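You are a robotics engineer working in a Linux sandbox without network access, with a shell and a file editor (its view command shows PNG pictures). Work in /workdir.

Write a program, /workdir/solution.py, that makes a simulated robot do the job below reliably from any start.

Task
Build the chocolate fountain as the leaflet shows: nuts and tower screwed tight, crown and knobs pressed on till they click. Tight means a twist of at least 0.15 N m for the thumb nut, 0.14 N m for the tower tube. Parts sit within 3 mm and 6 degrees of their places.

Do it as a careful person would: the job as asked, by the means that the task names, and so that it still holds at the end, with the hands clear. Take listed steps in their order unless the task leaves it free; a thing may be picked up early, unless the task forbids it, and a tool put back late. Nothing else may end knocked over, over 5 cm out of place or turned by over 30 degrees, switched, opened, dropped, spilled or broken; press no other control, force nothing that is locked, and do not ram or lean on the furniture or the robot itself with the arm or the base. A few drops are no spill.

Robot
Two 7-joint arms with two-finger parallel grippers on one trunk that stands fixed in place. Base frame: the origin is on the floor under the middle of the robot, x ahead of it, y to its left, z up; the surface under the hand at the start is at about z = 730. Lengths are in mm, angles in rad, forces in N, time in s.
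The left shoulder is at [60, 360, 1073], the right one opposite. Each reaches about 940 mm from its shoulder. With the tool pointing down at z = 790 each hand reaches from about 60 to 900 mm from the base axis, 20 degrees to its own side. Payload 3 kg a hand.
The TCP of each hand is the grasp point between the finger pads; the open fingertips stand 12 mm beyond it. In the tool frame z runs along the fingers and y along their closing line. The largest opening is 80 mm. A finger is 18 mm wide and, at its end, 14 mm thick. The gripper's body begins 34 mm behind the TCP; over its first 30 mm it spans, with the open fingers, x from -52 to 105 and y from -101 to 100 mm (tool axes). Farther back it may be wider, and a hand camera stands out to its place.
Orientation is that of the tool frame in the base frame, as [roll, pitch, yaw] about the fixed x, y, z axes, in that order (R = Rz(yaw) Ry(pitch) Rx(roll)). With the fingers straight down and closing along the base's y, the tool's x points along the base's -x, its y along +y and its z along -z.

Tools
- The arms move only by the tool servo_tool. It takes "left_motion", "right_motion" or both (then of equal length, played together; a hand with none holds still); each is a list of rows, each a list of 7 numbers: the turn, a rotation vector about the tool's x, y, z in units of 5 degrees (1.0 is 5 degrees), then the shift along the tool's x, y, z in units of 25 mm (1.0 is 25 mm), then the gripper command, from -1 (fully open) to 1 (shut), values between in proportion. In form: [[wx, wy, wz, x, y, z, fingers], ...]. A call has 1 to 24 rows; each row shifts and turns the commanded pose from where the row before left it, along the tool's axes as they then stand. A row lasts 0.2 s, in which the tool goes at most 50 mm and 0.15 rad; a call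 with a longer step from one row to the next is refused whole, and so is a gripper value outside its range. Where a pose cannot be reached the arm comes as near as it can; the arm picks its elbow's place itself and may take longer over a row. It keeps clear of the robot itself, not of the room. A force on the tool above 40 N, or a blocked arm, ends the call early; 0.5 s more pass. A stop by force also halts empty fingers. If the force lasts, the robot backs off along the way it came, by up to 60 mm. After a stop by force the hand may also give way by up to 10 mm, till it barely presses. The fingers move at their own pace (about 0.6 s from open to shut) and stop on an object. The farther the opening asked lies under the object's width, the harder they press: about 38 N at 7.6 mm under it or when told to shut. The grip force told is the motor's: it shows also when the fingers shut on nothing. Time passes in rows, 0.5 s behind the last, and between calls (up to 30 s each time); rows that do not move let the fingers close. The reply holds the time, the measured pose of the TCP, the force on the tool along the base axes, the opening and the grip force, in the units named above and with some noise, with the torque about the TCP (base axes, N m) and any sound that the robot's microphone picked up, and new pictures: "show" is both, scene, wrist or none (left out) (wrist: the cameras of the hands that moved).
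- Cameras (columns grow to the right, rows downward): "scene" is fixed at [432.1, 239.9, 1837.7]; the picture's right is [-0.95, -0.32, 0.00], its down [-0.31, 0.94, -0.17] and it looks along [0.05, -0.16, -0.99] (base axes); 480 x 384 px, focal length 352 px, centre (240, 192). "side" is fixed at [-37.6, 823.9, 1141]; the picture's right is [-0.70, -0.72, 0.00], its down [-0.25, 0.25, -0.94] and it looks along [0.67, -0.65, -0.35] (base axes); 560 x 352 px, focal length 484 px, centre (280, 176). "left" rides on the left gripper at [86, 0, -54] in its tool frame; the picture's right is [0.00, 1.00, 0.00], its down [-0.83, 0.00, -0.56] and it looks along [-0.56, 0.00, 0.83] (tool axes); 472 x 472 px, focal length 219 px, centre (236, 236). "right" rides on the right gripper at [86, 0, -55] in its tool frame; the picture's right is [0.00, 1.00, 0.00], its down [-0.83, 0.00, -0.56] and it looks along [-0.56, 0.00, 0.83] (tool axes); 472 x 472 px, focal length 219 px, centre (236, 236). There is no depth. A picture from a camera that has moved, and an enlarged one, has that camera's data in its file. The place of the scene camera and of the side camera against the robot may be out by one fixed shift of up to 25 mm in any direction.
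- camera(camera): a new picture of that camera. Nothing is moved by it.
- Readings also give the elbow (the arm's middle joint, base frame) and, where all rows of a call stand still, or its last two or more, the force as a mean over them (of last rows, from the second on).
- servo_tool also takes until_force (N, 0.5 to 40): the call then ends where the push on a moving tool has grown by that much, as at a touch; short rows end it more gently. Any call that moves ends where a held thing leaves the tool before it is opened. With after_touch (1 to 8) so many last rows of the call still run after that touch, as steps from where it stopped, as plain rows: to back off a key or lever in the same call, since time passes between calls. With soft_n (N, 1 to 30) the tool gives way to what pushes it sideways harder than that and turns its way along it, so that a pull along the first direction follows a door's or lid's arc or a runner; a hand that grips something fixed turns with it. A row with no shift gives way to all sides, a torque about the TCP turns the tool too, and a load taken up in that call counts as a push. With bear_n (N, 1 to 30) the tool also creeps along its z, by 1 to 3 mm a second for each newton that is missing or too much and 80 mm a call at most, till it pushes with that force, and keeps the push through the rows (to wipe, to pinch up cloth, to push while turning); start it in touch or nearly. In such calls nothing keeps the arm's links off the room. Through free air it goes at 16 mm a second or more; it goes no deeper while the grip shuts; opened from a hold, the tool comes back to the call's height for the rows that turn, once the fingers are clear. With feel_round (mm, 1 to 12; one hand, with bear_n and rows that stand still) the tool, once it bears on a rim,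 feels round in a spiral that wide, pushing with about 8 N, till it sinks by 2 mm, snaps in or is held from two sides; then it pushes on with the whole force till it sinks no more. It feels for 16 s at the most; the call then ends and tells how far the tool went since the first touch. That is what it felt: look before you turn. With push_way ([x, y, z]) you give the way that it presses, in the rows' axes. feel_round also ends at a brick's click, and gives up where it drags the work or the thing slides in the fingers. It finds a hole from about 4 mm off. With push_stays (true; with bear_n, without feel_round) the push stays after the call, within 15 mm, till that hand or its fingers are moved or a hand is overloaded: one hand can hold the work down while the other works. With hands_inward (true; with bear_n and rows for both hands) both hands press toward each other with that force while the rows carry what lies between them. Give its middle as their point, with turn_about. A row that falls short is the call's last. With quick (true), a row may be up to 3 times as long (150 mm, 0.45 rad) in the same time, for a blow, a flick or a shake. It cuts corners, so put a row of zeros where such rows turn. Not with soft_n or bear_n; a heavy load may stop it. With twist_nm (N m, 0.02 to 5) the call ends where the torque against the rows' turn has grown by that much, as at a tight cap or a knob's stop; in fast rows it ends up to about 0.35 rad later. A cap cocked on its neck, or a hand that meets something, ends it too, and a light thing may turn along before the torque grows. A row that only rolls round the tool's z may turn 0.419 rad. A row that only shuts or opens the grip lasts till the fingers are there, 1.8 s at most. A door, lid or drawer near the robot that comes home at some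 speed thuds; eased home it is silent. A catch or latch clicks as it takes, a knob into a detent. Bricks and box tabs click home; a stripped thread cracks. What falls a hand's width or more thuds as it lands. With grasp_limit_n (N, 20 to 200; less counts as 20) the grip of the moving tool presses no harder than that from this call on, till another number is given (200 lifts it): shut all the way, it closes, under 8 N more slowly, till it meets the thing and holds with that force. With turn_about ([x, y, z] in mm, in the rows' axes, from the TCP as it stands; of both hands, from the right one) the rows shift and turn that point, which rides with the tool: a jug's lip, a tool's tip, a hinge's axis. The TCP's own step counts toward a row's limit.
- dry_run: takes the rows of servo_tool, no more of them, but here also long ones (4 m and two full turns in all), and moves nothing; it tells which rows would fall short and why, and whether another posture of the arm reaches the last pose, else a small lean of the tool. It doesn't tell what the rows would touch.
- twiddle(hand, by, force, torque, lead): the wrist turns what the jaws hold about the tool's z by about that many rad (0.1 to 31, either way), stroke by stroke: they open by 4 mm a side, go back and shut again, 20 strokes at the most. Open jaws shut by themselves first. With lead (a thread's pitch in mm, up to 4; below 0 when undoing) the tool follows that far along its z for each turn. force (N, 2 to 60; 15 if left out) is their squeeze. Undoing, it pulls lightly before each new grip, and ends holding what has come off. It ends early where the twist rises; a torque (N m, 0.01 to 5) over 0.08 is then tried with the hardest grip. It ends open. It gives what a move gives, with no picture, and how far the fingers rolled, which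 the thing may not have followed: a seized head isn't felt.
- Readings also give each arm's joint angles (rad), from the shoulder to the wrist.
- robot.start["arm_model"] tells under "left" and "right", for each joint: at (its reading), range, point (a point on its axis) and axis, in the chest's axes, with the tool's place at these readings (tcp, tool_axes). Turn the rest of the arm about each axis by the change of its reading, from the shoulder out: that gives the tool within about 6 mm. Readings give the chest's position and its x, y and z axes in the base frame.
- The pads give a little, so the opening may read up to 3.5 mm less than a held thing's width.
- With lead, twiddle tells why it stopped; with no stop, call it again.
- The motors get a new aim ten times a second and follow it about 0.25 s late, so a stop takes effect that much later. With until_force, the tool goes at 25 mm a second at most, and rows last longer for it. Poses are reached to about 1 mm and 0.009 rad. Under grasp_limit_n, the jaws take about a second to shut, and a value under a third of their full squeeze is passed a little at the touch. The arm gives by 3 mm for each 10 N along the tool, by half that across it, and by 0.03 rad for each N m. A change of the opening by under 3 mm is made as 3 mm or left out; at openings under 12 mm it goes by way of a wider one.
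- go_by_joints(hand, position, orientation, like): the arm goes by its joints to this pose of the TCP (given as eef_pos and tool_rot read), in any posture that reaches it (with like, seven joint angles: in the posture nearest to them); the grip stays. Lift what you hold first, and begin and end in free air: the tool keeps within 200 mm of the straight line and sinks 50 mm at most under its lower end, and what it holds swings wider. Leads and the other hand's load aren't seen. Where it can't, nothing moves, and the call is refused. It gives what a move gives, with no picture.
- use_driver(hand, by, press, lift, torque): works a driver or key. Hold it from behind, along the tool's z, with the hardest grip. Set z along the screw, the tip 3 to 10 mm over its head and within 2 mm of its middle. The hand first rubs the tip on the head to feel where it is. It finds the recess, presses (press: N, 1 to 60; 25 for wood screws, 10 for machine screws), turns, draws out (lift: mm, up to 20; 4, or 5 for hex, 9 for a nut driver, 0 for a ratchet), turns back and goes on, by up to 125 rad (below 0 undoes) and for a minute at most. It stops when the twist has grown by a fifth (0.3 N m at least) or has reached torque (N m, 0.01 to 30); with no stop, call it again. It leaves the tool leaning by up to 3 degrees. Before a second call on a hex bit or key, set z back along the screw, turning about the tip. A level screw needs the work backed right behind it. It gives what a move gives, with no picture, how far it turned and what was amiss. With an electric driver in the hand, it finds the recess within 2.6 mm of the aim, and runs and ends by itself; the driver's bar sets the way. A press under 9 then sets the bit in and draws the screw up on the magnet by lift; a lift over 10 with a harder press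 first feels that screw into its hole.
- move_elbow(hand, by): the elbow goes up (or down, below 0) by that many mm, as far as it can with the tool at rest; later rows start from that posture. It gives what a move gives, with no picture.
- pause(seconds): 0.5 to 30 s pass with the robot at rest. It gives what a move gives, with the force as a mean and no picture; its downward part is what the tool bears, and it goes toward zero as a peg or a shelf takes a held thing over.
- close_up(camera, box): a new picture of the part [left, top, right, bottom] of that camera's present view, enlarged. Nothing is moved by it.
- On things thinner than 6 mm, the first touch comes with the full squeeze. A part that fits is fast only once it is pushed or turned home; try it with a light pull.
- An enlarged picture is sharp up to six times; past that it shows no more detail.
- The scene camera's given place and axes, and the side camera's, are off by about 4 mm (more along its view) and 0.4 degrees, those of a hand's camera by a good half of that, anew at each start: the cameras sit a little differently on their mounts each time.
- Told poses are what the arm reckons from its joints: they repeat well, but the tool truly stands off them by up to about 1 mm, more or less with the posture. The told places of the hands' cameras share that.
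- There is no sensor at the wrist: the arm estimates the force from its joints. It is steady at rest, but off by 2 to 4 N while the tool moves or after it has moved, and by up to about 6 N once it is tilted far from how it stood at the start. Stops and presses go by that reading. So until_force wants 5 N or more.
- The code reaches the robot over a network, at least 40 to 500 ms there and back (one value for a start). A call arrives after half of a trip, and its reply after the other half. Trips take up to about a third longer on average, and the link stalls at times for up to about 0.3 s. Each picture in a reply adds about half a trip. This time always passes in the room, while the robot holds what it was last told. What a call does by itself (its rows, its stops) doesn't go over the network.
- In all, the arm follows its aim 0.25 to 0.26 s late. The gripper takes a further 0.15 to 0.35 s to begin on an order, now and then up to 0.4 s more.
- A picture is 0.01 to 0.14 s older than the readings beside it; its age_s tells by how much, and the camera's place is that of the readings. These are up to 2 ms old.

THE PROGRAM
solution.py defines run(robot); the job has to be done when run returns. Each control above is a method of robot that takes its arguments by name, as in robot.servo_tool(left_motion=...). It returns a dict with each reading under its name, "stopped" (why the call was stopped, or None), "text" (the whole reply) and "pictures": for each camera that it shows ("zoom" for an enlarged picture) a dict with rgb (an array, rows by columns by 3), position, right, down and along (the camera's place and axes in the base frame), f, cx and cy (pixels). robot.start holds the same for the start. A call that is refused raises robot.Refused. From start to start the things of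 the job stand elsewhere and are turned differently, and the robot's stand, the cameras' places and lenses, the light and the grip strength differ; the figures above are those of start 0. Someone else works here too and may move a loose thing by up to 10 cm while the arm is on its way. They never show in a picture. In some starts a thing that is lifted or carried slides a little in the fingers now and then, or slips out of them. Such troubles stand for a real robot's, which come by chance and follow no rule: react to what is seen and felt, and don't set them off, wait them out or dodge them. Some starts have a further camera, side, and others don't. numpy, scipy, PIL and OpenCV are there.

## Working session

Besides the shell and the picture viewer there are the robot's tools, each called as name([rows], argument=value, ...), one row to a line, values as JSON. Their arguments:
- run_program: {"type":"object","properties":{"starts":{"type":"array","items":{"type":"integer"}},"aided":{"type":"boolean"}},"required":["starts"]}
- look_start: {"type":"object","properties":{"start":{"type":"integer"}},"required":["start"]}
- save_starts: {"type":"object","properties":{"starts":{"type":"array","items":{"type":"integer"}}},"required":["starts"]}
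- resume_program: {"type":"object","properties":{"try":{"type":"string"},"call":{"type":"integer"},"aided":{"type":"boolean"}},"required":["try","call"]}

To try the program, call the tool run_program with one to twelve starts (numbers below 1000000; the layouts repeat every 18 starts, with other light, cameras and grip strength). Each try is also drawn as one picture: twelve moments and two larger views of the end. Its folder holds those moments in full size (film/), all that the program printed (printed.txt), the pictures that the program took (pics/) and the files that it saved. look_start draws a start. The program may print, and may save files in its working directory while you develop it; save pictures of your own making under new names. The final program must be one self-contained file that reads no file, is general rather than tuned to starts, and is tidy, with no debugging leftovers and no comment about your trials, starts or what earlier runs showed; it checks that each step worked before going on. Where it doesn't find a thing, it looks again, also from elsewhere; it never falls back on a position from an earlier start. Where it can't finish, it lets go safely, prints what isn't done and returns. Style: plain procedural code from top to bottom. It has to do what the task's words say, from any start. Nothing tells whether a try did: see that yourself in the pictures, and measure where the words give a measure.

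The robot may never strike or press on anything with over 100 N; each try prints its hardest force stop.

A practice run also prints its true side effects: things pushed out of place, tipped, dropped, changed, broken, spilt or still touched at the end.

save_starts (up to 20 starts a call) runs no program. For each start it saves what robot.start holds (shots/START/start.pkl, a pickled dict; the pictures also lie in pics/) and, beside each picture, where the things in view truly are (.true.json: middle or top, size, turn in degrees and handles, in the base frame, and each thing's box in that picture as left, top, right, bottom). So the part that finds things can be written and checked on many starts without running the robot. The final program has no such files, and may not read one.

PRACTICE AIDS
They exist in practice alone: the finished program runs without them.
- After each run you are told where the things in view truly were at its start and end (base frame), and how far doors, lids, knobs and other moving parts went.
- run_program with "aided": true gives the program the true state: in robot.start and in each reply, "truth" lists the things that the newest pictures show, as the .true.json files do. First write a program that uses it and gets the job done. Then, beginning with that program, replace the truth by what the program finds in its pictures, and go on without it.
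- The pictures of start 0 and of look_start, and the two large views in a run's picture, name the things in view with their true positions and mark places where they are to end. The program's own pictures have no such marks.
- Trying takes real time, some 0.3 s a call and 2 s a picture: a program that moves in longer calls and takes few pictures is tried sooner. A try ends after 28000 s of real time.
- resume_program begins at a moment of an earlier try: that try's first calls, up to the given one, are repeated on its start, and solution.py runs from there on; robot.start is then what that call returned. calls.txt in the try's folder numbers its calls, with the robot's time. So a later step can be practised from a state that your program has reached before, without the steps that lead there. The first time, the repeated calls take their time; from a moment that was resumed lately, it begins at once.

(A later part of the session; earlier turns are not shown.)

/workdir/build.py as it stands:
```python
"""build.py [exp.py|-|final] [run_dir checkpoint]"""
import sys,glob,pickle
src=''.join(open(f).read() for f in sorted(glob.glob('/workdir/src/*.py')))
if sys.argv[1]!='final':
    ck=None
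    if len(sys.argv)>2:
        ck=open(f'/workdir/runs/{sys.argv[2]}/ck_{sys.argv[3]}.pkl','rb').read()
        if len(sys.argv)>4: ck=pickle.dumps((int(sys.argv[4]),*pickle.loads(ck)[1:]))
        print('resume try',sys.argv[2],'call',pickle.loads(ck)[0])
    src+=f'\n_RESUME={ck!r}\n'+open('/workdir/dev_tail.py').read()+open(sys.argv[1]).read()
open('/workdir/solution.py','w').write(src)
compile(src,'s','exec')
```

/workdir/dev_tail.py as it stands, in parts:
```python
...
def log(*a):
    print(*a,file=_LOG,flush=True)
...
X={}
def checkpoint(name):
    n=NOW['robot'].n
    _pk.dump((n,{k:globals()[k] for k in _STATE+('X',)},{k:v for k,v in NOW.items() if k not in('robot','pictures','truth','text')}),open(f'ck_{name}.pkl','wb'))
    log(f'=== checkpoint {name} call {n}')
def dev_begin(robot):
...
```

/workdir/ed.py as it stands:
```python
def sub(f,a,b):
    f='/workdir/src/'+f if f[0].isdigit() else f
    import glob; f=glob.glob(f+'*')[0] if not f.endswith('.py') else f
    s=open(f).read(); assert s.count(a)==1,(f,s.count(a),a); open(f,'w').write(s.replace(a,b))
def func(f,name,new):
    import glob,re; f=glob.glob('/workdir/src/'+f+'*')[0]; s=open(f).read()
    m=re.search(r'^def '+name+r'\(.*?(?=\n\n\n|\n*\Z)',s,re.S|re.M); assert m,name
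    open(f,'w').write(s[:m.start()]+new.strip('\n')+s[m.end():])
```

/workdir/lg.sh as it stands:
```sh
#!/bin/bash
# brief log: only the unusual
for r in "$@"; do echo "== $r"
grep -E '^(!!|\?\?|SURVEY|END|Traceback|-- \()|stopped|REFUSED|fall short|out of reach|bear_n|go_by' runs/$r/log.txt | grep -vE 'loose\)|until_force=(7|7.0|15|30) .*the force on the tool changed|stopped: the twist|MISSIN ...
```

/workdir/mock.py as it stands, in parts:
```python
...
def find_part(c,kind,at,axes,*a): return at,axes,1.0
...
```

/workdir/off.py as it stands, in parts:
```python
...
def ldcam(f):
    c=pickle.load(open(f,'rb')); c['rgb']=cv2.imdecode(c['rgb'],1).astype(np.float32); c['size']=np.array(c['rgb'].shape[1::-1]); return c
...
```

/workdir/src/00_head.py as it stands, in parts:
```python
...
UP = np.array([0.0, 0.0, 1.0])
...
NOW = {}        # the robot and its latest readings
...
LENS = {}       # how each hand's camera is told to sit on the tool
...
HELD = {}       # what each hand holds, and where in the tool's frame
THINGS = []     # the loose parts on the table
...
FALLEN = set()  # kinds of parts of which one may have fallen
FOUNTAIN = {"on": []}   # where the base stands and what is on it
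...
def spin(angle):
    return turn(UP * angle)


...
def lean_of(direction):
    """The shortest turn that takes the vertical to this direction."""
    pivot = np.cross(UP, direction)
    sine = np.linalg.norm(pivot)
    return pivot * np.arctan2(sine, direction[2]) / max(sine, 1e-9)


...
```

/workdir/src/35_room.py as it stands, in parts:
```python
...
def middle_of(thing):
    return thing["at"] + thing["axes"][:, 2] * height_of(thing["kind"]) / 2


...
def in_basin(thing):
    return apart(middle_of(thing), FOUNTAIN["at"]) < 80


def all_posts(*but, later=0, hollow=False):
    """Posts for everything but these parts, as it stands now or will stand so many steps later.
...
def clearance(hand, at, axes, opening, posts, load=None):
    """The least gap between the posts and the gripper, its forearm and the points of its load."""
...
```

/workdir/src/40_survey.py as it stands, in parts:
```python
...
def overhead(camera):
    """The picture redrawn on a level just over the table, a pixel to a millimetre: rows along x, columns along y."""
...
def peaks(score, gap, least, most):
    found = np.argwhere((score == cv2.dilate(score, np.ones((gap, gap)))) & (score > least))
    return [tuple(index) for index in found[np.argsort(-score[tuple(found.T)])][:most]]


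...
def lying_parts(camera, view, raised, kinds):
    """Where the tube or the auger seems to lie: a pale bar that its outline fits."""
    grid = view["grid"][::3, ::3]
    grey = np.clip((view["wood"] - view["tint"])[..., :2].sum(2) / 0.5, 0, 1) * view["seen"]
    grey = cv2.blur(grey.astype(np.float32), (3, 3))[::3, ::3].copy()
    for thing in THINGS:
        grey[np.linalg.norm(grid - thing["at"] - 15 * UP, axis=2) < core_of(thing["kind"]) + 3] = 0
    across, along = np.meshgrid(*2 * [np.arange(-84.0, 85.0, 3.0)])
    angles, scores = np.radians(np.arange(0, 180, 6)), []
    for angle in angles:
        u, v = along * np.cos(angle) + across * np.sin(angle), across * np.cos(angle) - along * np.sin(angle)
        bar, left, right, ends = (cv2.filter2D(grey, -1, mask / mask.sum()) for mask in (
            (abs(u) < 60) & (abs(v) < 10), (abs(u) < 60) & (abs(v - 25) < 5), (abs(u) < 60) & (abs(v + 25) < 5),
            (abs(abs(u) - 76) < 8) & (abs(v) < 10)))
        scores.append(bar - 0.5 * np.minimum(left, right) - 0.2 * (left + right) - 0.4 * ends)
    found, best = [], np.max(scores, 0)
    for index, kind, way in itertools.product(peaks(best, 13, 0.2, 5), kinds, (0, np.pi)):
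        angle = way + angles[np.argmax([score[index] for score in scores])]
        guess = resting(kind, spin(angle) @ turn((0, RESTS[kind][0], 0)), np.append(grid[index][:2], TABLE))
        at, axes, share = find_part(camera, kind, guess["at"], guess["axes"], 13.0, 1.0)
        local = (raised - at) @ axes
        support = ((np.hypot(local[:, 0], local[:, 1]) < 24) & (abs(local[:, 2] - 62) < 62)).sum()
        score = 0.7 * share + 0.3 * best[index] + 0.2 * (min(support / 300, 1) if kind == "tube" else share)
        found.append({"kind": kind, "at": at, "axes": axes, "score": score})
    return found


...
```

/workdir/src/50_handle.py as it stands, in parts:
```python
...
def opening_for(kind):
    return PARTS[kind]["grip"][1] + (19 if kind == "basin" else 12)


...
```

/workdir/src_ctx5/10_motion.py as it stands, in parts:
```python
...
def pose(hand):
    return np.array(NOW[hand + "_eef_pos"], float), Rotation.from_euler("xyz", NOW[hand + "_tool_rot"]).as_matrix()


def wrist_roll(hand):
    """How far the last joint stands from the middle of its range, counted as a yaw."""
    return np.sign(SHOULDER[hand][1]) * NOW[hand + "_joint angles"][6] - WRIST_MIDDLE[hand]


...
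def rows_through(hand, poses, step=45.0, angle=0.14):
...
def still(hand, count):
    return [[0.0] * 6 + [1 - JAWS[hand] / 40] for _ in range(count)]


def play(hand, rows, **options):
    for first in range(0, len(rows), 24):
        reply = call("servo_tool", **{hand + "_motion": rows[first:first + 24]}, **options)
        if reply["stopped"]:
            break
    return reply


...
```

View /workdir/v/a.png

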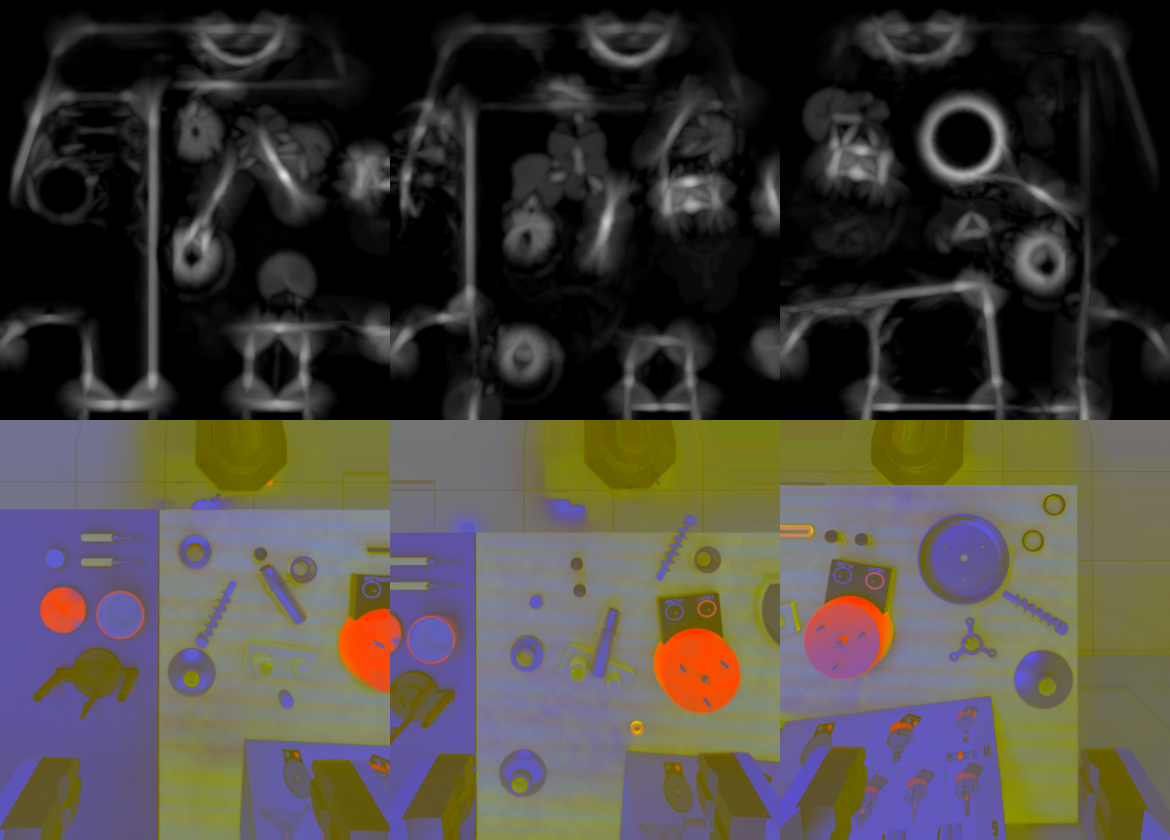

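```bash
cd /workdir; cat > p6.py <<'E'
from ed import *
sub('40','''    for index, kind, way in itertools.product(peaks(best, 13, 0.2, 5), kinds, (0, np.pi)):
''','''    for index, kind, way in itertools.product(peaks(best, 13, 0.2, 20 if kinds & FALLEN else 5), kinds, (0, np.pi)):
''')
E
python3 p6.py; cat > t25.py <<'E'
exec(open('off.py').read())
FALLEN.add('auger')
for s,n,tr in ((54,138,(605,-178)),(70,128,(478,-40)),(74,83,(603,401))):
        c=ldcam(f'runs/034_start{s}/c{n:03d}.pkl'); v=overhead(c); t=time.time()
        r=lying_parts(c,v,np.zeros((0,3)),{'auger'}); r.sort(key=lambda x:-x['score'])
        print(s,n,tr,f'{time.time()-t:.0f}s',[(middle_of(x)[:2].round().tolist(),x['axes'][:2,2].round(1).tolist(),round(float(x['score']),2)) for x in r[:3]])
        c=ldcam(f'runs/034_start{s}/c{ {54:143,70:133,74:92}[s]:03d}.pkl')
        at,A,sh=find_part(c,'auger',r[0]['at'],r[0]['axes'],14,7.3); at,A,sh2=find_part(c,'auger',at,A,2,1.3); print(at,A[:,2],sh,sh2)
E
python3 t25.py; cat > e11.py <<'E'
import traceback
QUICK=False
_fit=fit
def note(e):
    log('!! TROUBLE',e); X['n']=X.get('n',0)+1
    if X['n']>=5: raise RuntimeError('dev stop')
def fit(kind,place,mouth):
    log('--',kind,'t',NOW['t'])
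    try: _fit(kind,place,mouth)
    except Trouble as e: note(e); raise
    checkpoint(f'{len(FOUNTAIN["on"]):02d}')
_tu=take_up_again
def take_up_again(kind,place):
    log('-- (again',kind,FOUNTAIN['left at'],')')
    try: r=_tu(kind,place)
    except Trouble as e: note(e); raise
    log('-- (again found',r,[(t['kind'],t['at'],t['axes'][:,2],t['score']) for t in THINGS if in_basin(t)],')'); return r
_survey=survey
def survey(w,s):
    _survey(w,s); log('SURVEY',[(t['kind'],t['at'][:2].round().tolist(),round(float(t['score']),2)) for t in THINGS],'MISSING',[k for k in set(w) if w.count(k)>sum(t['kind']==k for t in THINGS)])
_cal=calibrate
def calibrate(h):
    try: _cal(h)
    except Trouble as e: note(e); raise
_finish=finish
def finish(hand,kind,place,height):
    if QUICK and kind=='thumb nut' and len(FOUNTAIN['on'])!=3+int(LENS['left']['f'])%3:
        at, axes = pose(hand); excess = wrist_roll(hand) - np.clip(wrist_roll(hand), -2, 2)
        play(hand, rows_through(hand, [(at + 35 * UP, axes), (at + 35 * UP, spin(-excess) @ axes)], 20.0) + still(hand, 2))
        FOUNTAIN['on'].append((kind,place)); FOUNTAIN.pop('left at',0); return
    _finish(hand,kind,place,height)
_se=seat_errors
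def seat_errors(hand,kind,place,near):
    n=NOW['robot'].n
    for e in _se(hand,kind,place,near):
        if np.linalg.norm(e)>2.2 or NOW['robot'].n>n+1: log('?? SEAT',kind,e,'calls',NOW['robot'].n-n)
        yield e
_run=run
_begin=begin
def begin(robot):
    if not _RESUME: _begin(robot)
def run(robot):
    dev_begin(robot); NOW['sounds']=''
    try: _run(NOW['robot'])
    except Exception: log(traceback.format_exc()[-900:]); print('EXC',traceback.format_exc()[-200:])
    log('END',len(FOUNTAIN['on']),NOW['t'])
_sd=set_down
def set_down(hand):
    log('-- (set down',HELD[hand]['kind'],')'); r=_sd(hand); log('   put at',r['at']); return r
_mc=move_cornered_parts
def move_cornered_parts():
    try: _mc()
    except Trouble as e: note(f'early {e}'); raise
_pu=pick_up
def pick_up(h,thing,at,axes):
    log('   pick',thing['kind'],h,at,'lean',round(np.linalg.norm(lean_of(-axes[:,2])),2),'room',round(clearance(h,at,axes,opening_for(thing['kind']),all_posts(thing)),1)); return _pu(h,thing,at,axes)
_ch=check_hold
def check_hold(h):
    a=HELD[h]; _ch(h); b=HELD[h]; d=np.linalg.norm(a['at']-b['at']); t=np.degrees(np.linalg.norm(np.cross(a['axes'][:,2],b['axes'][:,2])))
    if a is b: log('?? HOLD not seen',a['kind'])
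    elif d>2 or t>3: log('?? HOLD moved',a['kind'],b['at']-a['at'],round(t,1))
E
sed -i 's/^QUICK=False/QUICK=True/' e11.py; python3 build.py e11.py
```

```text
54 138 (605, -178) 77s [([606.0, -177.0], [-0.9, 0.5], 0.69), ([605.0, -176.0], [0.9, -0.5], 0.58), ([580.0, -54.0], [0.8, 0.6], 0.5)]
[ 667.73 -212.15  741.9 ] [-0.88  0.48  0.01] 0.5864697784358035 0.5648177579995761
70 128 (478, -40) 76s [([477.0, -40.0], [0.9, -0.5], 0.61), ([661.0, -178.0], [-1.0, 0.2], 0.47), ([651.0, -176.0], [1.0, -0.2], 0.45)]
[415.23  -6.11 742.56] [ 0.88 -0.47 -0.01] 0.5618141408528963 0.5873543123543123
74 83 (603, 401) 71s [([603.0, 399.0], [-0.5, -0.9], 0.78), ([836.0, 314.0], [1.0, 0.1], 0.43), ([784.0, 266.0], [-0.1, 1.0], 0.42)]
[639.46 460.74 742.51] [-0.51 -0.86 -0.01] 0.5542626163645272 0.5644169329073483
```

run_program(starts=[111,112,114,115,116,117,118,119])

```text
start 111: the program ran to its end; ended at 645 s after 223 calls; force stops 0; side effects: fountain nut1 is still touched; picture: runs/035_start111/film.png
truly, at the start (base frame, mm): fountain base middle [535.0, -1.0, 767.0], turned -90.0 degrees; fountain basin middle [446.0, 194.0, 746.0], turned 83.0 degrees; shaft seal middle [697.0, 19.0, 734.0], turned -86.0 degrees; tower foot middle [642.0, 169.0, 741.0], turned 154.0 degrees; auger middle [630.0, -225.0, 814.0], turned -114.0 degrees; large tier middle [707.0, 336.0, 743.0], turned 148.0 degrees; spacer sleeve middle [367.0, 400.0, 737.0], turned -144.0 degrees; medium tier middle [621.0, -337.0, 742.0], turned 4.0 degrees; spacer sleeve middle [561.0, 381.0, 737.0], turned 148.0 degrees; small tier middle [478.0, -379.0, 741.0], turned 69.0 degrees; thumb nut middle [369.0, -322.0, 745.0], turned -170.0 degrees; thumb nut middle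 [515.0, -180.0, 745.0], turned -111.0 degrees; thumb nut middle [356.0, -75.0, 745.0], turned -32.0 degrees; tower tube middle [377.0, -2.0, 750.0], turned 180.0 degrees; crown middle [489.0, -270.0, 745.0], turned 98.0 degrees; heat knob middle [414.0, -202.0, 739.0], turned 65.0 degrees
truly, at the end (base frame, mm): fountain base middle [582.0, -13.0, 767.0], turned -92.0 degrees; fountain basin middle [612.0, -12.0, 796.0], turned 28.0 degrees; shaft seal middle [613.0, -13.0, 787.0], turned -112.0 degrees; tower foot middle [607.0, -22.0, 794.0], turned 148.0 degrees; auger middle [630.0, -225.0, 814.0], turned -114.0 degrees; large tier middle [707.0, 336.0, 743.0], turned 148.0 degrees; spacer sleeve middle [367.0, 400.0, 737.0], turned -144.0 degrees; medium tier middle [621.0, -337.0, 742.0], turned 4.0 degrees; spacer sleeve middle [561.0, 381.0, 737.0], turned 148.0 degrees; small tier middle [478.0, -379.0, 741.0], turned 69.0 degrees; thumb nut middle [369.0, -322.0, 745.0], turned -170.0 degrees; thumb nut middle [656.0, -13.0, 832.0], turned -125.0 degrees; thumb nut middle [657.0, -15.0, 802.0], turned -35.0 degrees; tower tube middle [377.0, -2.0, 750.0], turned 180.0 degrees; crown middle [489.0, -270.0, 745.0], turned 98.0 degrees; heat knob middle [414.0, -202.0, 739.0], turned 65.0 degrees
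the thumb nut does not sit at its place
the left hand did not get where it was sent
the thumb nut is not where it was seen
the right hand did not get where it was sent
EXC aise
                         ~~~~^^^
  File "solution.py", line 1770, in note
    if X['n']>=5: raise RuntimeError('dev stop')
                  ^^^^^^^^^^^^^^^^^^^^^^^^^^^^^^
RuntimeError: dev stop

start 112: the program ran to its end; ended at 823 s after 255 calls; force stops 1, the hardest at 46 N; side effects: fountain nut2 is still touched; picture: runs/035_start112/film.png
truly, at the start (base frame, mm): fountain base middle [489.0, 153.0, 767.0], turned -86.0 degrees; fountain basin middle [387.0, 391.0, 746.0], turned -74.0 degrees; shaft seal middle [456.0, 18.0, 734.0], turned -121.0 degrees; tower foot middle [605.0, 360.0, 741.0], turned -82.0 degrees; auger middle [576.0, -91.0, 814.0], turned -90.0 degrees; large tier middle [593.0, 505.0, 743.0], turned 109.0 degrees; spacer sleeve middle [297.0, 547.0, 737.0], turned -123.0 degrees; medium tier middle [567.0, -241.0, 742.0], turned -99.0 degrees; spacer sleeve middle [402.0, 546.0, 737.0], turned 82.0 degrees; small tier middle [334.0, -239.0, 741.0], turned 59.0 degrees; thumb nut middle [636.0, 102.0, 745.0], turned 9.0 degrees; thumb nut middle [454.0, -43.0, 745.0], turned -74.0 degrees; thumb nut middle [326.0, 125.0, 745.0], turned -173.0 degrees; tower tube middle [515.0, -104.0, 750.0], turned 160.0 degrees; crown middle [450.0, -235.0, 745.0], turned -151.0 degrees; heat knob middle [322.0, -53.0, 739.0], turned 101.0 degrees
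truly, at the end (base frame, mm): fountain base middle [432.0, 33.0, 767.0], turned -103.0 degrees; fountain basin middle [462.0, 24.0, 796.0], turned -102.0 degrees; shaft seal middle [462.0, 25.0, 787.0], turned -132.0 degrees; tower foot middle [472.0, 22.0, 794.0], turned -103.0 degrees; auger middle [576.0, -91.0, 814.0], turned -90.0 degrees; large tier middle [593.0, 505.0, 743.0], turned 109.0 degrees; spacer sleeve middle [297.0, 547.0, 737.0], turned -123.0 degrees; medium tier middle [567.0, -241.0, 742.0], turned -99.0 degrees; spacer sleeve middle [402.0, 546.0, 737.0], turned 82.0 degrees; small tier middle [334.0, -239.0, 741.0], turned 59.0 degrees; thumb nut middle [636.0, 102.0, 745.0], turned 9.0 degrees; thumb nut middle [505.0, 16.0, 802.0], turned -59.0 degrees; thumb nut middle [505.0, 14.0, 832.0], turned 21.0 degrees; tower tube middle [515.0, -104.0, 750.0], turned 160.0 degrees; crown middle [450.0, -235.0, 745.0], turned -151.0 degrees; heat knob middle [322.0, -53.0, 739.0], turned 101.0 degrees
the thumb nut does not sit at its place
the right hand did not get where it was sent
the thumb nut has slipped out of the fingers
the right hand has met something
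the left hand has met something
EXC aise
                         ~~~~^^^
  File "solution.py", line 1770, in note
    if X['n']>=5: raise RuntimeError('dev stop')
                  ^^^^^^^^^^^^^^^^^^^^^^^^^^^^^^
RuntimeError: dev stop

start 114: the program ran to its end; ended at 854 s after 387 calls; force stops 0; side effects: none; picture: runs/035_start114/film.png
truly, at the start (base frame, mm): fountain base middle [587.0, -34.0, 767.0], turned -94.0 degrees; fountain basin middle [476.0, 163.0, 746.0], turned -91.0 degrees; shaft seal middle [442.0, 29.0, 734.0], turned -180.0 degrees; tower foot middle [668.0, 177.0, 741.0], turned -169.0 degrees; auger middle [686.0, -266.0, 814.0], turned -103.0 degrees; large tier middle [617.0, 332.0, 743.0], turned -88.0 degrees; spacer sleeve middle [432.0, 334.0, 737.0], turned -176.0 degrees; medium tier middle [773.0, -396.0, 742.0], turned -109.0 degrees; spacer sleeve middle [517.0, 311.0, 737.0], turned 92.0 degrees; small tier middle [442.0, -307.0, 741.0], turned -102.0 degrees; thumb nut middle [365.0, -340.0, 745.0], turned 20.0 degrees; thumb nut middle [370.0, 38.0, 745.0], turned -73.0 degrees; thumb nut middle [421.0, -47.0, 745.0], turned 127.0 degrees; tower tube middle [542.0, -290.0, 750.0], turned -79.0 degrees; crown middle [396.0, -127.0, 745.0], turned -46.0 degrees; heat knob middle [522.0, -202.0, 739.0], turned 171.0 degrees
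truly, at the end (base frame, mm): fountain base middle [587.0, -34.0, 767.0], turned -95.0 degrees; fountain basin middle [618.0, -38.0, 796.0], turned -94.0 degrees; shaft seal middle [618.0, -37.0, 787.0], turned 176.0 degrees; tower foot middle [611.0, -46.0, 794.0], turned 146.0 degrees; auger middle [617.0, -35.0, 863.0], turned -89.0 degrees; large tier middle [617.0, -37.0, 835.0], turned -107.0 degrees; spacer sleeve middle [617.0, -37.0, 883.0], turned 164.0 degrees; medium tier middle [617.0, -37.0, 864.0], turned -95.0 degrees; spacer sleeve middle [617.0, -37.0, 855.0], turned 89.0 degrees; small tier middle [617.0, -37.0, 893.0], turned -92.0 degrees; thumb nut middle [593.0, -73.0, 807.0], turned -15.0 degrees; thumb nut middle [599.0, 3.0, 807.0], turned 12.0 degrees; thumb nut middle [662.0, -40.0, 802.0], turned 132.0 degrees; tower tube middle [617.0, -37.0, 854.0], turned -87.0 degrees; crown middle [617.0, -37.0, 922.0], turned -35.0 degrees; heat knob middle [507.0, 5.0, 763.0], turned 107.0 degrees
The fountain is built.

start 115: the program ran to its end; ended at 964 s after 405 calls; force stops 0; side effects: none; picture: runs/035_start115/film.png
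truly, at the start (base frame, mm): fountain base middle [589.0, -8.0, 767.0], turned 86.0 degrees; fountain basin middle [446.0, 209.0, 746.0], turned -90.0 degrees; shaft seal middle [328.0, 144.0, 734.0], turned 175.0 degrees; tower foot middle [674.0, 161.0, 741.0], turned -110.0 degrees; auger middle [595.0, -258.0, 814.0], turned -65.0 degrees; large tier middle [640.0, 352.0, 743.0], turned 66.0 degrees; spacer sleeve middle [375.0, 363.0, 737.0], turned 107.0 degrees; medium tier middle [498.0, -383.0, 742.0], turned -105.0 degrees; spacer sleeve middle [443.0, 381.0, 737.0], turned 92.0 degrees; small tier middle [353.0, -215.0, 741.0], turned -35.0 degrees; thumb nut middle [403.0, -132.0, 745.0], turned -99.0 degrees; thumb nut middle [408.0, 72.0, 745.0], turned 96.0 degrees; thumb nut middle [429.0, 11.0, 745.0], turned -24.0 degrees; tower tube middle [675.0, -353.0, 750.0], turned -79.0 degrees; crown middle [453.0, -270.0, 745.0], turned -178.0 degrees; heat knob middle [334.0, -319.0, 739.0], turned -88.0 degrees
truly, at the end (base frame, mm): fountain base middle [587.0, -8.0, 767.0], turned 86.0 degrees; fountain basin middle [556.0, -5.0, 796.0], turned -153.0 degrees; shaft seal middle [556.0, -5.0, 787.0], turned 175.0 degrees; tower foot middle [561.0, -15.0, 794.0], turned -154.0 degrees; auger middle [556.0, -6.0, 863.0], turned -35.0 degrees; large tier middle [556.0, -5.0, 835.0], turned 48.0 degrees; spacer sleeve middle [555.0, -5.0, 855.0], turned 107.0 degrees; medium tier middle [556.0, -5.0, 864.0], turned -73.0 degrees; spacer sleeve middle [555.0, -5.0, 883.0], turned 78.0 degrees; small tier middle [556.0, -5.0, 893.0], turned -19.0 degrees; thumb nut middle [580.0, 31.0, 807.0], turned -133.0 degrees; thumb nut middle [575.0, -45.0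, 807.0], turned -147.0 degrees; thumb nut middle [512.0, -3.0, 802.0], turned -78.0 degrees; tower tube middle [556.0, -5.0, 854.0], turned -57.0 degrees; crown middle [556.0, -5.0, 922.0], turned -166.0 degrees; heat knob middle [667.0, -45.0, 763.0], turned -121.0 degrees
the seal is not properly between the fingers
The fountain is built.

start 116: the program ran to its end; ended at 1116 s after 425 calls; force stops 0; side effects: none; picture: runs/035_start116/film.png
truly, at the start (base frame, mm): fountain base middle [579.0, 56.0, 767.0], turned -92.0 degrees; fountain basin middle [509.0, 251.0, 746.0], turned -91.0 degrees; shaft seal middle [638.0, 216.0, 734.0], turned 12.0 degrees; tower foot middle [726.0, 257.0, 741.0], turned -17.0 degrees; auger middle [701.0, -157.0, 814.0], turned -88.0 degrees; large tier middle [731.0, 399.0, 743.0], turned -97.0 degrees; spacer sleeve middle [369.0, 182.0, 737.0], turned -12.0 degrees; medium tier middle [626.0, -290.0, 742.0], turned -88.0 degrees; spacer sleeve middle [467.0, 427.0, 737.0], turned -178.0 degrees; small tier middle [435.0, -294.0, 741.0], turned 115.0 degrees; thumb nut middle [351.0, -98.0, 745.0], turned 17.0 degrees; thumb nut middle [383.0, -35.0, 745.0], turned 126.0 degrees; thumb nut middle [492.0, -72.0, 745.0], turned -111.0 degrees; tower tube middle [634.0, -173.0, 750.0], turned 169.0 degrees; crown middle [560.0, -160.0, 745.0], turned 92.0 degrees; heat knob middle [450.0, -177.0, 739.0], turned 94.0 degrees
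truly, at the end (base frame, mm): fountain base middle [578.0, 56.0, 767.0], turned -93.0 degrees; fountain basin middle [610.0, 56.0, 796.0], turned -93.0 degrees; shaft seal middle [609.0, 54.0, 787.0], turned 28.0 degrees; tower foot middle [605.0, 65.0, 794.0], turned 27.0 degrees; auger middle [610.0, 56.0, 863.0], turned -85.0 degrees; large tier middle [610.0, 55.0, 835.0], turned -114.0 degrees; spacer sleeve middle [610.0, 55.0, 855.0], turned -15.0 degrees; medium tier middle [610.0, 55.0, 864.0], turned -59.0 degrees; spacer sleeve middle [611.0, 54.0, 883.0], turned 165.0 degrees; small tier middle [610.0, 55.0, 893.0], turned 142.0 degrees; thumb nut middle [589.0, 94.0, 807.0], turned 104.0 degrees; thumb nut middle [653.0, 52.0, 802.0], turned 153.0 degrees; thumb nut middle [586.0, 18.0, 807.0], turned -69.0 degrees; tower tube middle [610.0, 55.0, 854.0], turned 101.0 degrees; crown middle [610.0, 55.0, 922.0], turned 105.0 degrees; heat knob middle [497.0, 92.0, 763.0], turned 33.0 degrees
the seal is not where it was seen
The fountain is built.

start 117: the program ran to its end; ended at 955 s after 423 calls; force stops 0; side effects: none; picture: runs/035_start117/film.png
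truly, at the start (base frame, mm): fountain base middle [685.0, -1.0, 767.0], turned -90.0 degrees; fountain basin middle [542.0, 235.0, 746.0], turned -4.0 degrees; shaft seal middle [679.0, 262.0, 734.0], turned -3.0 degrees; tower foot middle [811.0, 230.0, 741.0], turned -114.0 degrees; auger middle [776.0, -241.0, 814.0], turned -90.0 degrees; large tier middle [751.0, 374.0, 743.0], turned -95.0 degrees; spacer sleeve middle [535.0, 390.0, 737.0], turned 140.0 degrees; medium tier middle [587.0, -251.0, 742.0], turned -178.0 degrees; spacer sleeve middle [618.0, 371.0, 737.0], turned -159.0 degrees; small tier middle [604.0, -384.0, 741.0], turned -173.0 degrees; thumb nut middle [840.0, 118.0, 745.0], turned 56.0 degrees; thumb nut middle [584.0, -161.0, 745.0], turned -19.0 degrees; thumb nut middle [499.0, 105.0, 745.0], turned -162.0 degrees; tower tube middle [728.0, 166.0, 750.0], turned 40.0 degrees; crown middle [725.0, -357.0, 745.0], turned -39.0 degrees; heat knob middle [505.0, -13.0, 739.0], turned -110.0 degrees
truly, at the end (base frame, mm): fountain base middle [685.0, -1.0, 767.0], turned -90.0 degrees; fountain basin middle [716.0, -2.0, 796.0], turned 30.0 degrees; shaft seal middle [716.0, -1.0, 787.0], turned -1.0 degrees; tower foot middle [727.0, -2.0, 794.0], turned -90.0 degrees; auger middle [715.0, -1.0, 863.0], turned -71.0 degrees; large tier middle [716.0, -1.0, 835.0], turned -111.0 degrees; spacer sleeve middle [716.0, -2.0, 883.0], turned 116.0 degrees; medium tier middle [715.0, -2.0, 864.0], turned -163.0 degrees; spacer sleeve middle [716.0, -2.0, 855.0], turned -142.0 degrees; small tier middle [715.0, -2.0, 893.0], turned -142.0 degrees; thumb nut middle [694.0, -39.0, 807.0], turned 87.0 degrees; thumb nut middle [694.0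, 37.0, 807.0], turned 86.0 degrees; thumb nut middle [760.0, -1.0, 802.0], turned -180.0 degrees; tower tube middle [716.0, -2.0, 854.0], turned 48.0 degrees; crown middle [716.0, -2.0, 922.0], turned -38.0 degrees; heat knob middle [602.0, 32.0, 763.0], turned -154.0 degrees
the sleeve was not found
The fountain is built.

start 118: the program ran to its end; ended at 612 s after 232 calls; force stops 0; side effects: fountain basin is still touched; picture: runs/035_start118/film.png
truly, at the start (base frame, mm): fountain base middle [501.0, -13.0, 767.0], turned -91.0 degrees; fountain basin middle [401.0, 225.0, 746.0], turned 0.0 degrees; shaft seal middle [670.0, -111.0, 734.0], turned 33.0 degrees; tower foot middle [588.0, 169.0, 741.0], turned -17.0 degrees; auger middle [685.0, -270.0, 814.0], turned -79.0 degrees; large tier middle [566.0, 365.0, 743.0], turned -91.0 degrees; spacer sleeve middle [422.0, 414.0, 737.0], turned -12.0 degrees; medium tier middle [525.0, -359.0, 742.0], turned 10.0 degrees; spacer sleeve middle [678.0, 323.0, 737.0], turned -9.0 degrees; small tier middle [392.0, -282.0, 741.0], turned -28.0 degrees; thumb nut middle [414.0, -136.0, 745.0], turned -79.0 degrees; thumb nut middle [361.0, -171.0, 745.0], turned 151.0 degrees; thumb nut middle [328.0, 1.0, 745.0], turned 13.0 degrees; tower tube middle [710.0, 17.0, 750.0], turned 113.0 degrees; crown middle [535.0, -249.0, 745.0], turned -133.0 degrees; heat knob middle [378.0, 105.0, 739.0], turned 10.0 degrees
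truly, at the end (base frame, mm): fountain base middle [501.0, -13.0, 767.0], turned -91.0 degrees; fountain basin middle [529.0, -12.0, 816.0], turned -69.0 degrees; shaft seal middle [670.0, -111.0, 734.0], turned 33.0 degrees; tower foot middle [588.0, 169.0, 741.0], turned -17.0 degrees; auger middle [685.0, -270.0, 814.0], turned -79.0 degrees; large tier middle [566.0, 365.0, 743.0], turned -91.0 degrees; spacer sleeve middle [422.0, 414.0, 737.0], turned -12.0 degrees; medium tier middle [525.0, -359.0, 742.0], turned 10.0 degrees; spacer sleeve middle [678.0, 323.0, 737.0], turned -9.0 degrees; small tier middle [392.0, -282.0, 741.0], turned -28.0 degrees; thumb nut middle [414.0, -136.0, 745.0], turned -79.0 degrees; thumb nut middle [361.0, -171.0, 745.0], turned 151.0 degrees; thumb nut middle [328.0, 1.0, 745.0], turned 13.0 degrees; tower tube middle [558.0, -158.0, 750.0], turned 120.0 degrees; crown middle [535.0, -249.0, 745.0], turned -133.0 degrees; heat knob middle [378.0, 105.0, 739.0], turned 10.0 degrees
the basin does not go into its place
the basin does not go into its place
the basin does not go into its place
the basin does not go into its place
EXC aise
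                         ~~~~^^^
  File "solution.py", line 1770, in note
    if X['n']>=5: raise RuntimeError('dev stop')
                  ^^^^^^^^^^^^^^^^^^^^^^^^^^^^^^
RuntimeError: dev stop

start 119: the program ran to its end; ended at 1042 s after 402 calls; force stops 0; side effects: none; picture: runs/035_start119/film.png
truly, at the start (base frame, mm): fountain base middle [609.0, 118.0, 767.0], turned -90.0 degrees; fountain basin middle [546.0, 359.0, 746.0], turned -90.0 degrees; shaft seal middle [421.0, 359.0, 734.0], turned 38.0 degrees; tower foot middle [731.0, 282.0, 741.0], turned -105.0 degrees; auger middle [767.0, -52.0, 814.0], turned -91.0 degrees; large tier middle [686.0, 525.0, 743.0], turned -88.0 degrees; spacer sleeve middle [449.0, 535.0, 737.0], turned -60.0 degrees; medium tier middle [691.0, -200.0, 742.0], turned -34.0 degrees; spacer sleeve middle [552.0, 499.0, 737.0], turned 71.0 degrees; small tier middle [524.0, -236.0, 741.0], turned -84.0 degrees; thumb nut middle [493.0, 232.0, 745.0], turned -49.0 degrees; thumb nut middle [452.0, 56.0, 745.0], turned 35.0 degrees; thumb nut middle [426.0, -146.0, 745.0], turned -41.0 degrees; tower tube middle [845.0, 108.0, 750.0], turned -15.0 degrees; crown middle [548.0, -105.0, 745.0], turned 179.0 degrees; heat knob middle [616.0, -102.0, 739.0], turned 21.0 degrees
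truly, at the end (base frame, mm): fountain base middle [609.0, 118.0, 767.0], turned -92.0 degrees; fountain basin middle [640.0, 115.0, 796.0], turned -91.0 degrees; shaft seal middle [640.0, 116.0, 787.0], turned 34.0 degrees; tower foot middle [651.0, 115.0, 794.0], turned -92.0 degrees; auger middle [639.0, 117.0, 863.0], turned -87.0 degrees; large tier middle [640.0, 116.0, 835.0], turned -104.0 degrees; spacer sleeve middle [640.0, 116.0, 883.0], turned -76.0 degrees; medium tier middle [641.0, 116.0, 864.0], turned -19.0 degrees; spacer sleeve middle [640.0, 116.0, 855.0], turned 71.0 degrees; small tier middle [640.0, 116.0, 893.0], turned -54.0 degrees; thumb nut middle [617.0, 79.0, 807.0], turned -94.0 degrees; thumb nut middle [684.0, 115.0, 802.0], turned -33.0 degrees; thumb nut middle [619.0, 155.0, 807.0], turned 33.0 degrees; tower tube middle [640.0, 116.0, 854.0], turned 59.0 degrees; crown middle [640.0, 116.0, 922.0], turned 178.0 degrees; heat knob middle [527.0, 152.0, 763.0], turned -26.0 degrees
The fountain is built.
```

```bash
cd /workdir; ./lg.sh 035_start111 035_start112 035_start118 | cut -c1-170; grep -n -A22 -m1 'twidd' runs/035_start111/log.txt | sed -E 's/ +/ /g' | cut -c1-330
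```

```text
== 035_start111
-- (set down seal )
?? HOLD moved basin [ 3.15 0.08 -0.5 ] 0.8
!! TROUBLE the thumb nut does not sit at its place
-- (again thumb nut [610.47 -0.1 787. ] )
-- (again found True [('thumb nut', array([608.81, -9.27, 787.94]), array([ 0. , -0.01, 1. ]), 0.8369565217391305)] )
-- (set down thumb nut )
#159 servo left=12 t453 [581.6 157.2 854.9] F[-1.7 1.5 -0.2] o0.0 g23.5 j[-0.5 0.6 0.9] stopped in row 6 (left hand): the held thing left the tool; the commanded pose is 
!! TROUBLE early the left hand did not get where it was sent
-- (again thumb nut [581.41 157.3 823.84] )
-- (again found False [] )
!! TROUBLE the thumb nut is not where it was seen
-- (again thumb nut [581.41 157.3 823.84] )
-- (again found True [('thumb nut', array([597.35, 132.53, 788.02]), array([-0.01, -0.03, 1. ]), 0.7582417582417582)] )
-- (set down thumb nut )
#193 servo right=20 t568 [641.9 -18.2 856.7] F[0.4 1.8 0.5] o0.0 g24.5 j[-0.2 0.9 0.9] stopped in row 14 (right hand): the held thing left the tool; the commanded pose is
!! TROUBLE early the right hand did not get where it was sent
-- (again thumb nut [642.42 -18.34 826.15] )
-- (again found False [] )
#222 go_by position=[460.0, np.float64(-440.0), 1120.0] orientation=[3.141592653589793, 0.0, 3.141592653589793] like=[-0.2, -0.5, 0.0, 2.4, 0.0, 1.2, -0.2] t641 [ 460.8 -
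!! TROUBLE the right hand has met something
Traceback (most recent call last):
END 3 645.0
== 035_start112
?? HOLD moved basin [4.59 0.65 0.87] 0.7
#62 servo right=1 t139 [454.8 19.2 742.9] F[-0.5 0.8 1.3] o22.6 g4.9 j[0.5 0.6 0.2] stopped in row 1 (right hand): the held thing left the tool; the commanded pose is now
!! TROUBLE the thumb nut does not sit at its place
-- (again thumb nut [563.21 160.03 787. ] )
-- (again found True [('thumb nut', array([563.4 , 157.44, 787.37]), array([0. , 0.01, 1. ]), 0.8210526315789474)] )
-- (set down thumb nut )
#143 servo right=16 t506 [464.7 20.3 819.8] F[ -0.9 0.6 -10.1] o23.6 g39.3 j[ 0.9 0.4 -0.1] stops so far: 1, the hardest at 46 N | stopped in row 14 (right hand): the for
!! TROUBLE early the right hand did not get where it was sent
#144 servo right=12 t508 [465.5 21.4 917.8] F[ 0.4 -1. 0.1] o0.0 g30.5 j[ 0.9 0.2 -0.1] heard: thud | stops so far: 1, the hardest at 46 N | stopped in row 8 (right hand)
-- (again thumb nut [465.83 21.74 886.8 ] )
-- (again found False [] )
?? HOLD moved thumb nut [ 0.61 0.4 -1.93] 1.0
!! TROUBLE the right hand has met something
-- (set down thumb nut )
#207 go_by position=[460.0, np.float64(440.0), 1120.0] orientation=[3.141592653589793, 0.0, 3.141592653589793] like=[-0.2, -0.5, 0.0, 2.4, 0.0, 1.2, -0.2] t699 [ 459.7 43
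!! TROUBLE the left hand has met something
-- (set down thumb nut )
!! TROUBLE the left hand has met something
Traceback (most recent call last):
END 3 823.3
== 035_start118
-- (set down tube )
#66 servo left=3 bear_n=8 feel_round=3 push_way=[-0.001999998666666919, 0.2874774373867114, 0.9577853219792537] t162 [611.5 17.9 822. ] F[ 1.1 -2.1 6.3] o2.8 g24.9 j[ 0.8
!! TROUBLE the basin does not go into its place
-- (set down basin )
?? HOLD moved basin [4.03 0.62 0.43] 0.4
#108 servo left=3 bear_n=8 feel_round=3 push_way=[-0.0029999955000020277, 0.30276379545957355, 0.9530609026635773] t277 [521.9 68.9 821.8] F[1.1 0.1 6.1] o3.1 g24.9 j[ 1.
!! TROUBLE the basin does not go into its place
-- (set down basin )
#149 servo left=3 bear_n=8 feel_round=3 push_way=[-0.006999942833473393, 0.2874709691600017, 0.9577637718615886] t388 [517.4 71.8 823.9] F[-0.7 -1.6 5. ] o2.8 g25.1 j[ 1.
!! TROUBLE the basin does not go into its place
-- (set down basin )
#189 servo left=3 bear_n=8 feel_round=3 push_way=[-0.006999942833473393, 0.28938592048496037, 0.957186914779658] t498 [514.9 71. 823.5] F[-1.5 -2.1 7.5] o2.8 g25.3 j[ 0.9
!! TROUBLE the basin does not go into its place
-- (set down basin )
#232 servo left=3 bear_n=8 feel_round=3 push_way=[-0.006999942833473393, 0.2845963885359609, 0.9586218735417091] t612 [514.7 70.5 823.1] F[-0.2 0.9 7.2] o2.8 g24.7 j[ 0.9
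!! TROUBLE the basin does not go into its place
Traceback (most recent call last):
END 0 611.6
158:#130 twidd by=12.0 force=30 torque=0.27 lead=0.8 t265 [609.6 -0.9 820.9] F[1.7 1.7 0.3] M[-0.13 0.09 -0.09] o37.7 g0.1 j[0.2 0.7 0.4] fingers rolled: 12.008 | strokes: 5
159-#131 twidd by=12.0 force=30 torque=0.27 lead=0.8 t315 [610.2 -0.7 819.5] F[ 2. -0.2 -2. ] M[0.07 0.05 0.03] o37.4 g0.0 j[0.2 0.7 0.4] fingers rolled: 12.008 | strokes: 6
160-#132 twidd by=12.0 force=30 torque=0.27 lead=0.8 t366 [606.9 -0.9 820.6] F[0.1 1.1 0.6] M[-0.15 -0.01 0.01] o36.7 g0.2 j[0.3 0.7 0.3] fingers rolled: 12.008 | strokes: 6
161-#133 twidd by=12.0 force=30 torque=0.27 lead=0.8 t382 [608.8 -9.2 820.5] F[-1.8 0.2 0.9] M[-0.01 -0.44 -0.06] o37.4 g0.0 j[0.1 0.8 0.5] fingers rolled: 1.85 | strokes: 3 | stopped: the twist at the wrist rose to the torque asked for
162-#134 servo left=5 t384 [608.3 -9.3 855.6] F[-0.1 3.1 -0.6] M[-0.27 -0.22 -0.06] o37.4 g0.1 j[0.1 0.7 0.5] 
163- loc [611.31 -0.64 793.1 ] moved [ 0.83 -0.55 6.1 ] tilt [0. 0.] dyaw -0.0 share 0.0
164-#136 servo left=8 t386 [586.8 -65. 865.8] F[-0.7 0.9 0.6] M[-0.1 0.01 -0.04] o79.9 g0.0 j[0.3 0.7 0.4] 
165- loc [609.64 -1.08 787.25] moved [-0.84 -0.99 0.25] tilt [-0. 0.] dyaw -0.0 share 0.0
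166-#138 servo left=11 t389 [541.1 -0.8 886.1] F[-1.5 0.8 -0.7] M[ 0.07 -0.29 0.12] o79.9 g0.1 j[-0. 0.5 0.7] 
167- loc [610.1 -0.67 789.74] moved [-0.37 -0.57 2.74] tilt [-0.01 -0. ] dyaw -0.0 share 0.0
168-!! TROUBLE the thumb nut does not sit at its place
169-#140 servo left=24 t395 [ 380.3 520.8 1059.4] F[-2.2 2.2 -1.5] M[-0.14 -0.66 -0.12] o79.9 g0.0 j[-0.8 -0.6 0.3] 
170-#141 servo left=2 t396 [ 380.6 520.3 1059.2] F[-2.2 2.2 -1.4] M[-0.18 -0.65 -0.12] o79.9 g0.0 j[-0.8 -0.6 0.3] 
171--- (again thumb nut [610.47 -0.1 787. ] )
172-#142 servo right=18 t400 [663.4 44. 864.9] F[1.2 0.8 0.1] M[-0.17 0.28 -0.15] o79.9 g0.1 j[0.3 0.8 0.4] 
173- loc [609.48 -0.61 791.37] moved [-1. -0.51 4.37] tilt [ 0. -0.] dyaw -0.0 share 0.0
174-#144 servo right=11 t403 [671.2 -33. 886.8] F[ 0. 0.9 -0.1] M[-0.07 -0.07 -0.14] o79.9 g0.0 j[0.3 0.7 0.2] 
175- loc [610.13 0.57 779.92] moved [-0.34 0.67 -7.08] tilt [ 0. -0.] dyaw 0.0 share 0.0
176-#146 servo right=17 t408 [578.5 68.2 891.2] F[0.9 0.2 1.3] M[-0.02 0.08 -0.06] o79.9 g0.0 j[0.2 0.7 0.6] 
177- find thumb nut [564.18 -10.88 784.04] moved [-2.23 9.08 -6.96] share 0.67
178- find thumb nut [555.17 -10.25 802.54] moved [2.68 9.7 4.42] share 0.26
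179- find thumb nut [556.3 -12.92 801.08] moved [ 1.94 13.99 2.96] share 0.29
180- find thumb nut [549.95 -33.1 796.57] moved [-9.51 -1.1 -1.55] share 0.26
```

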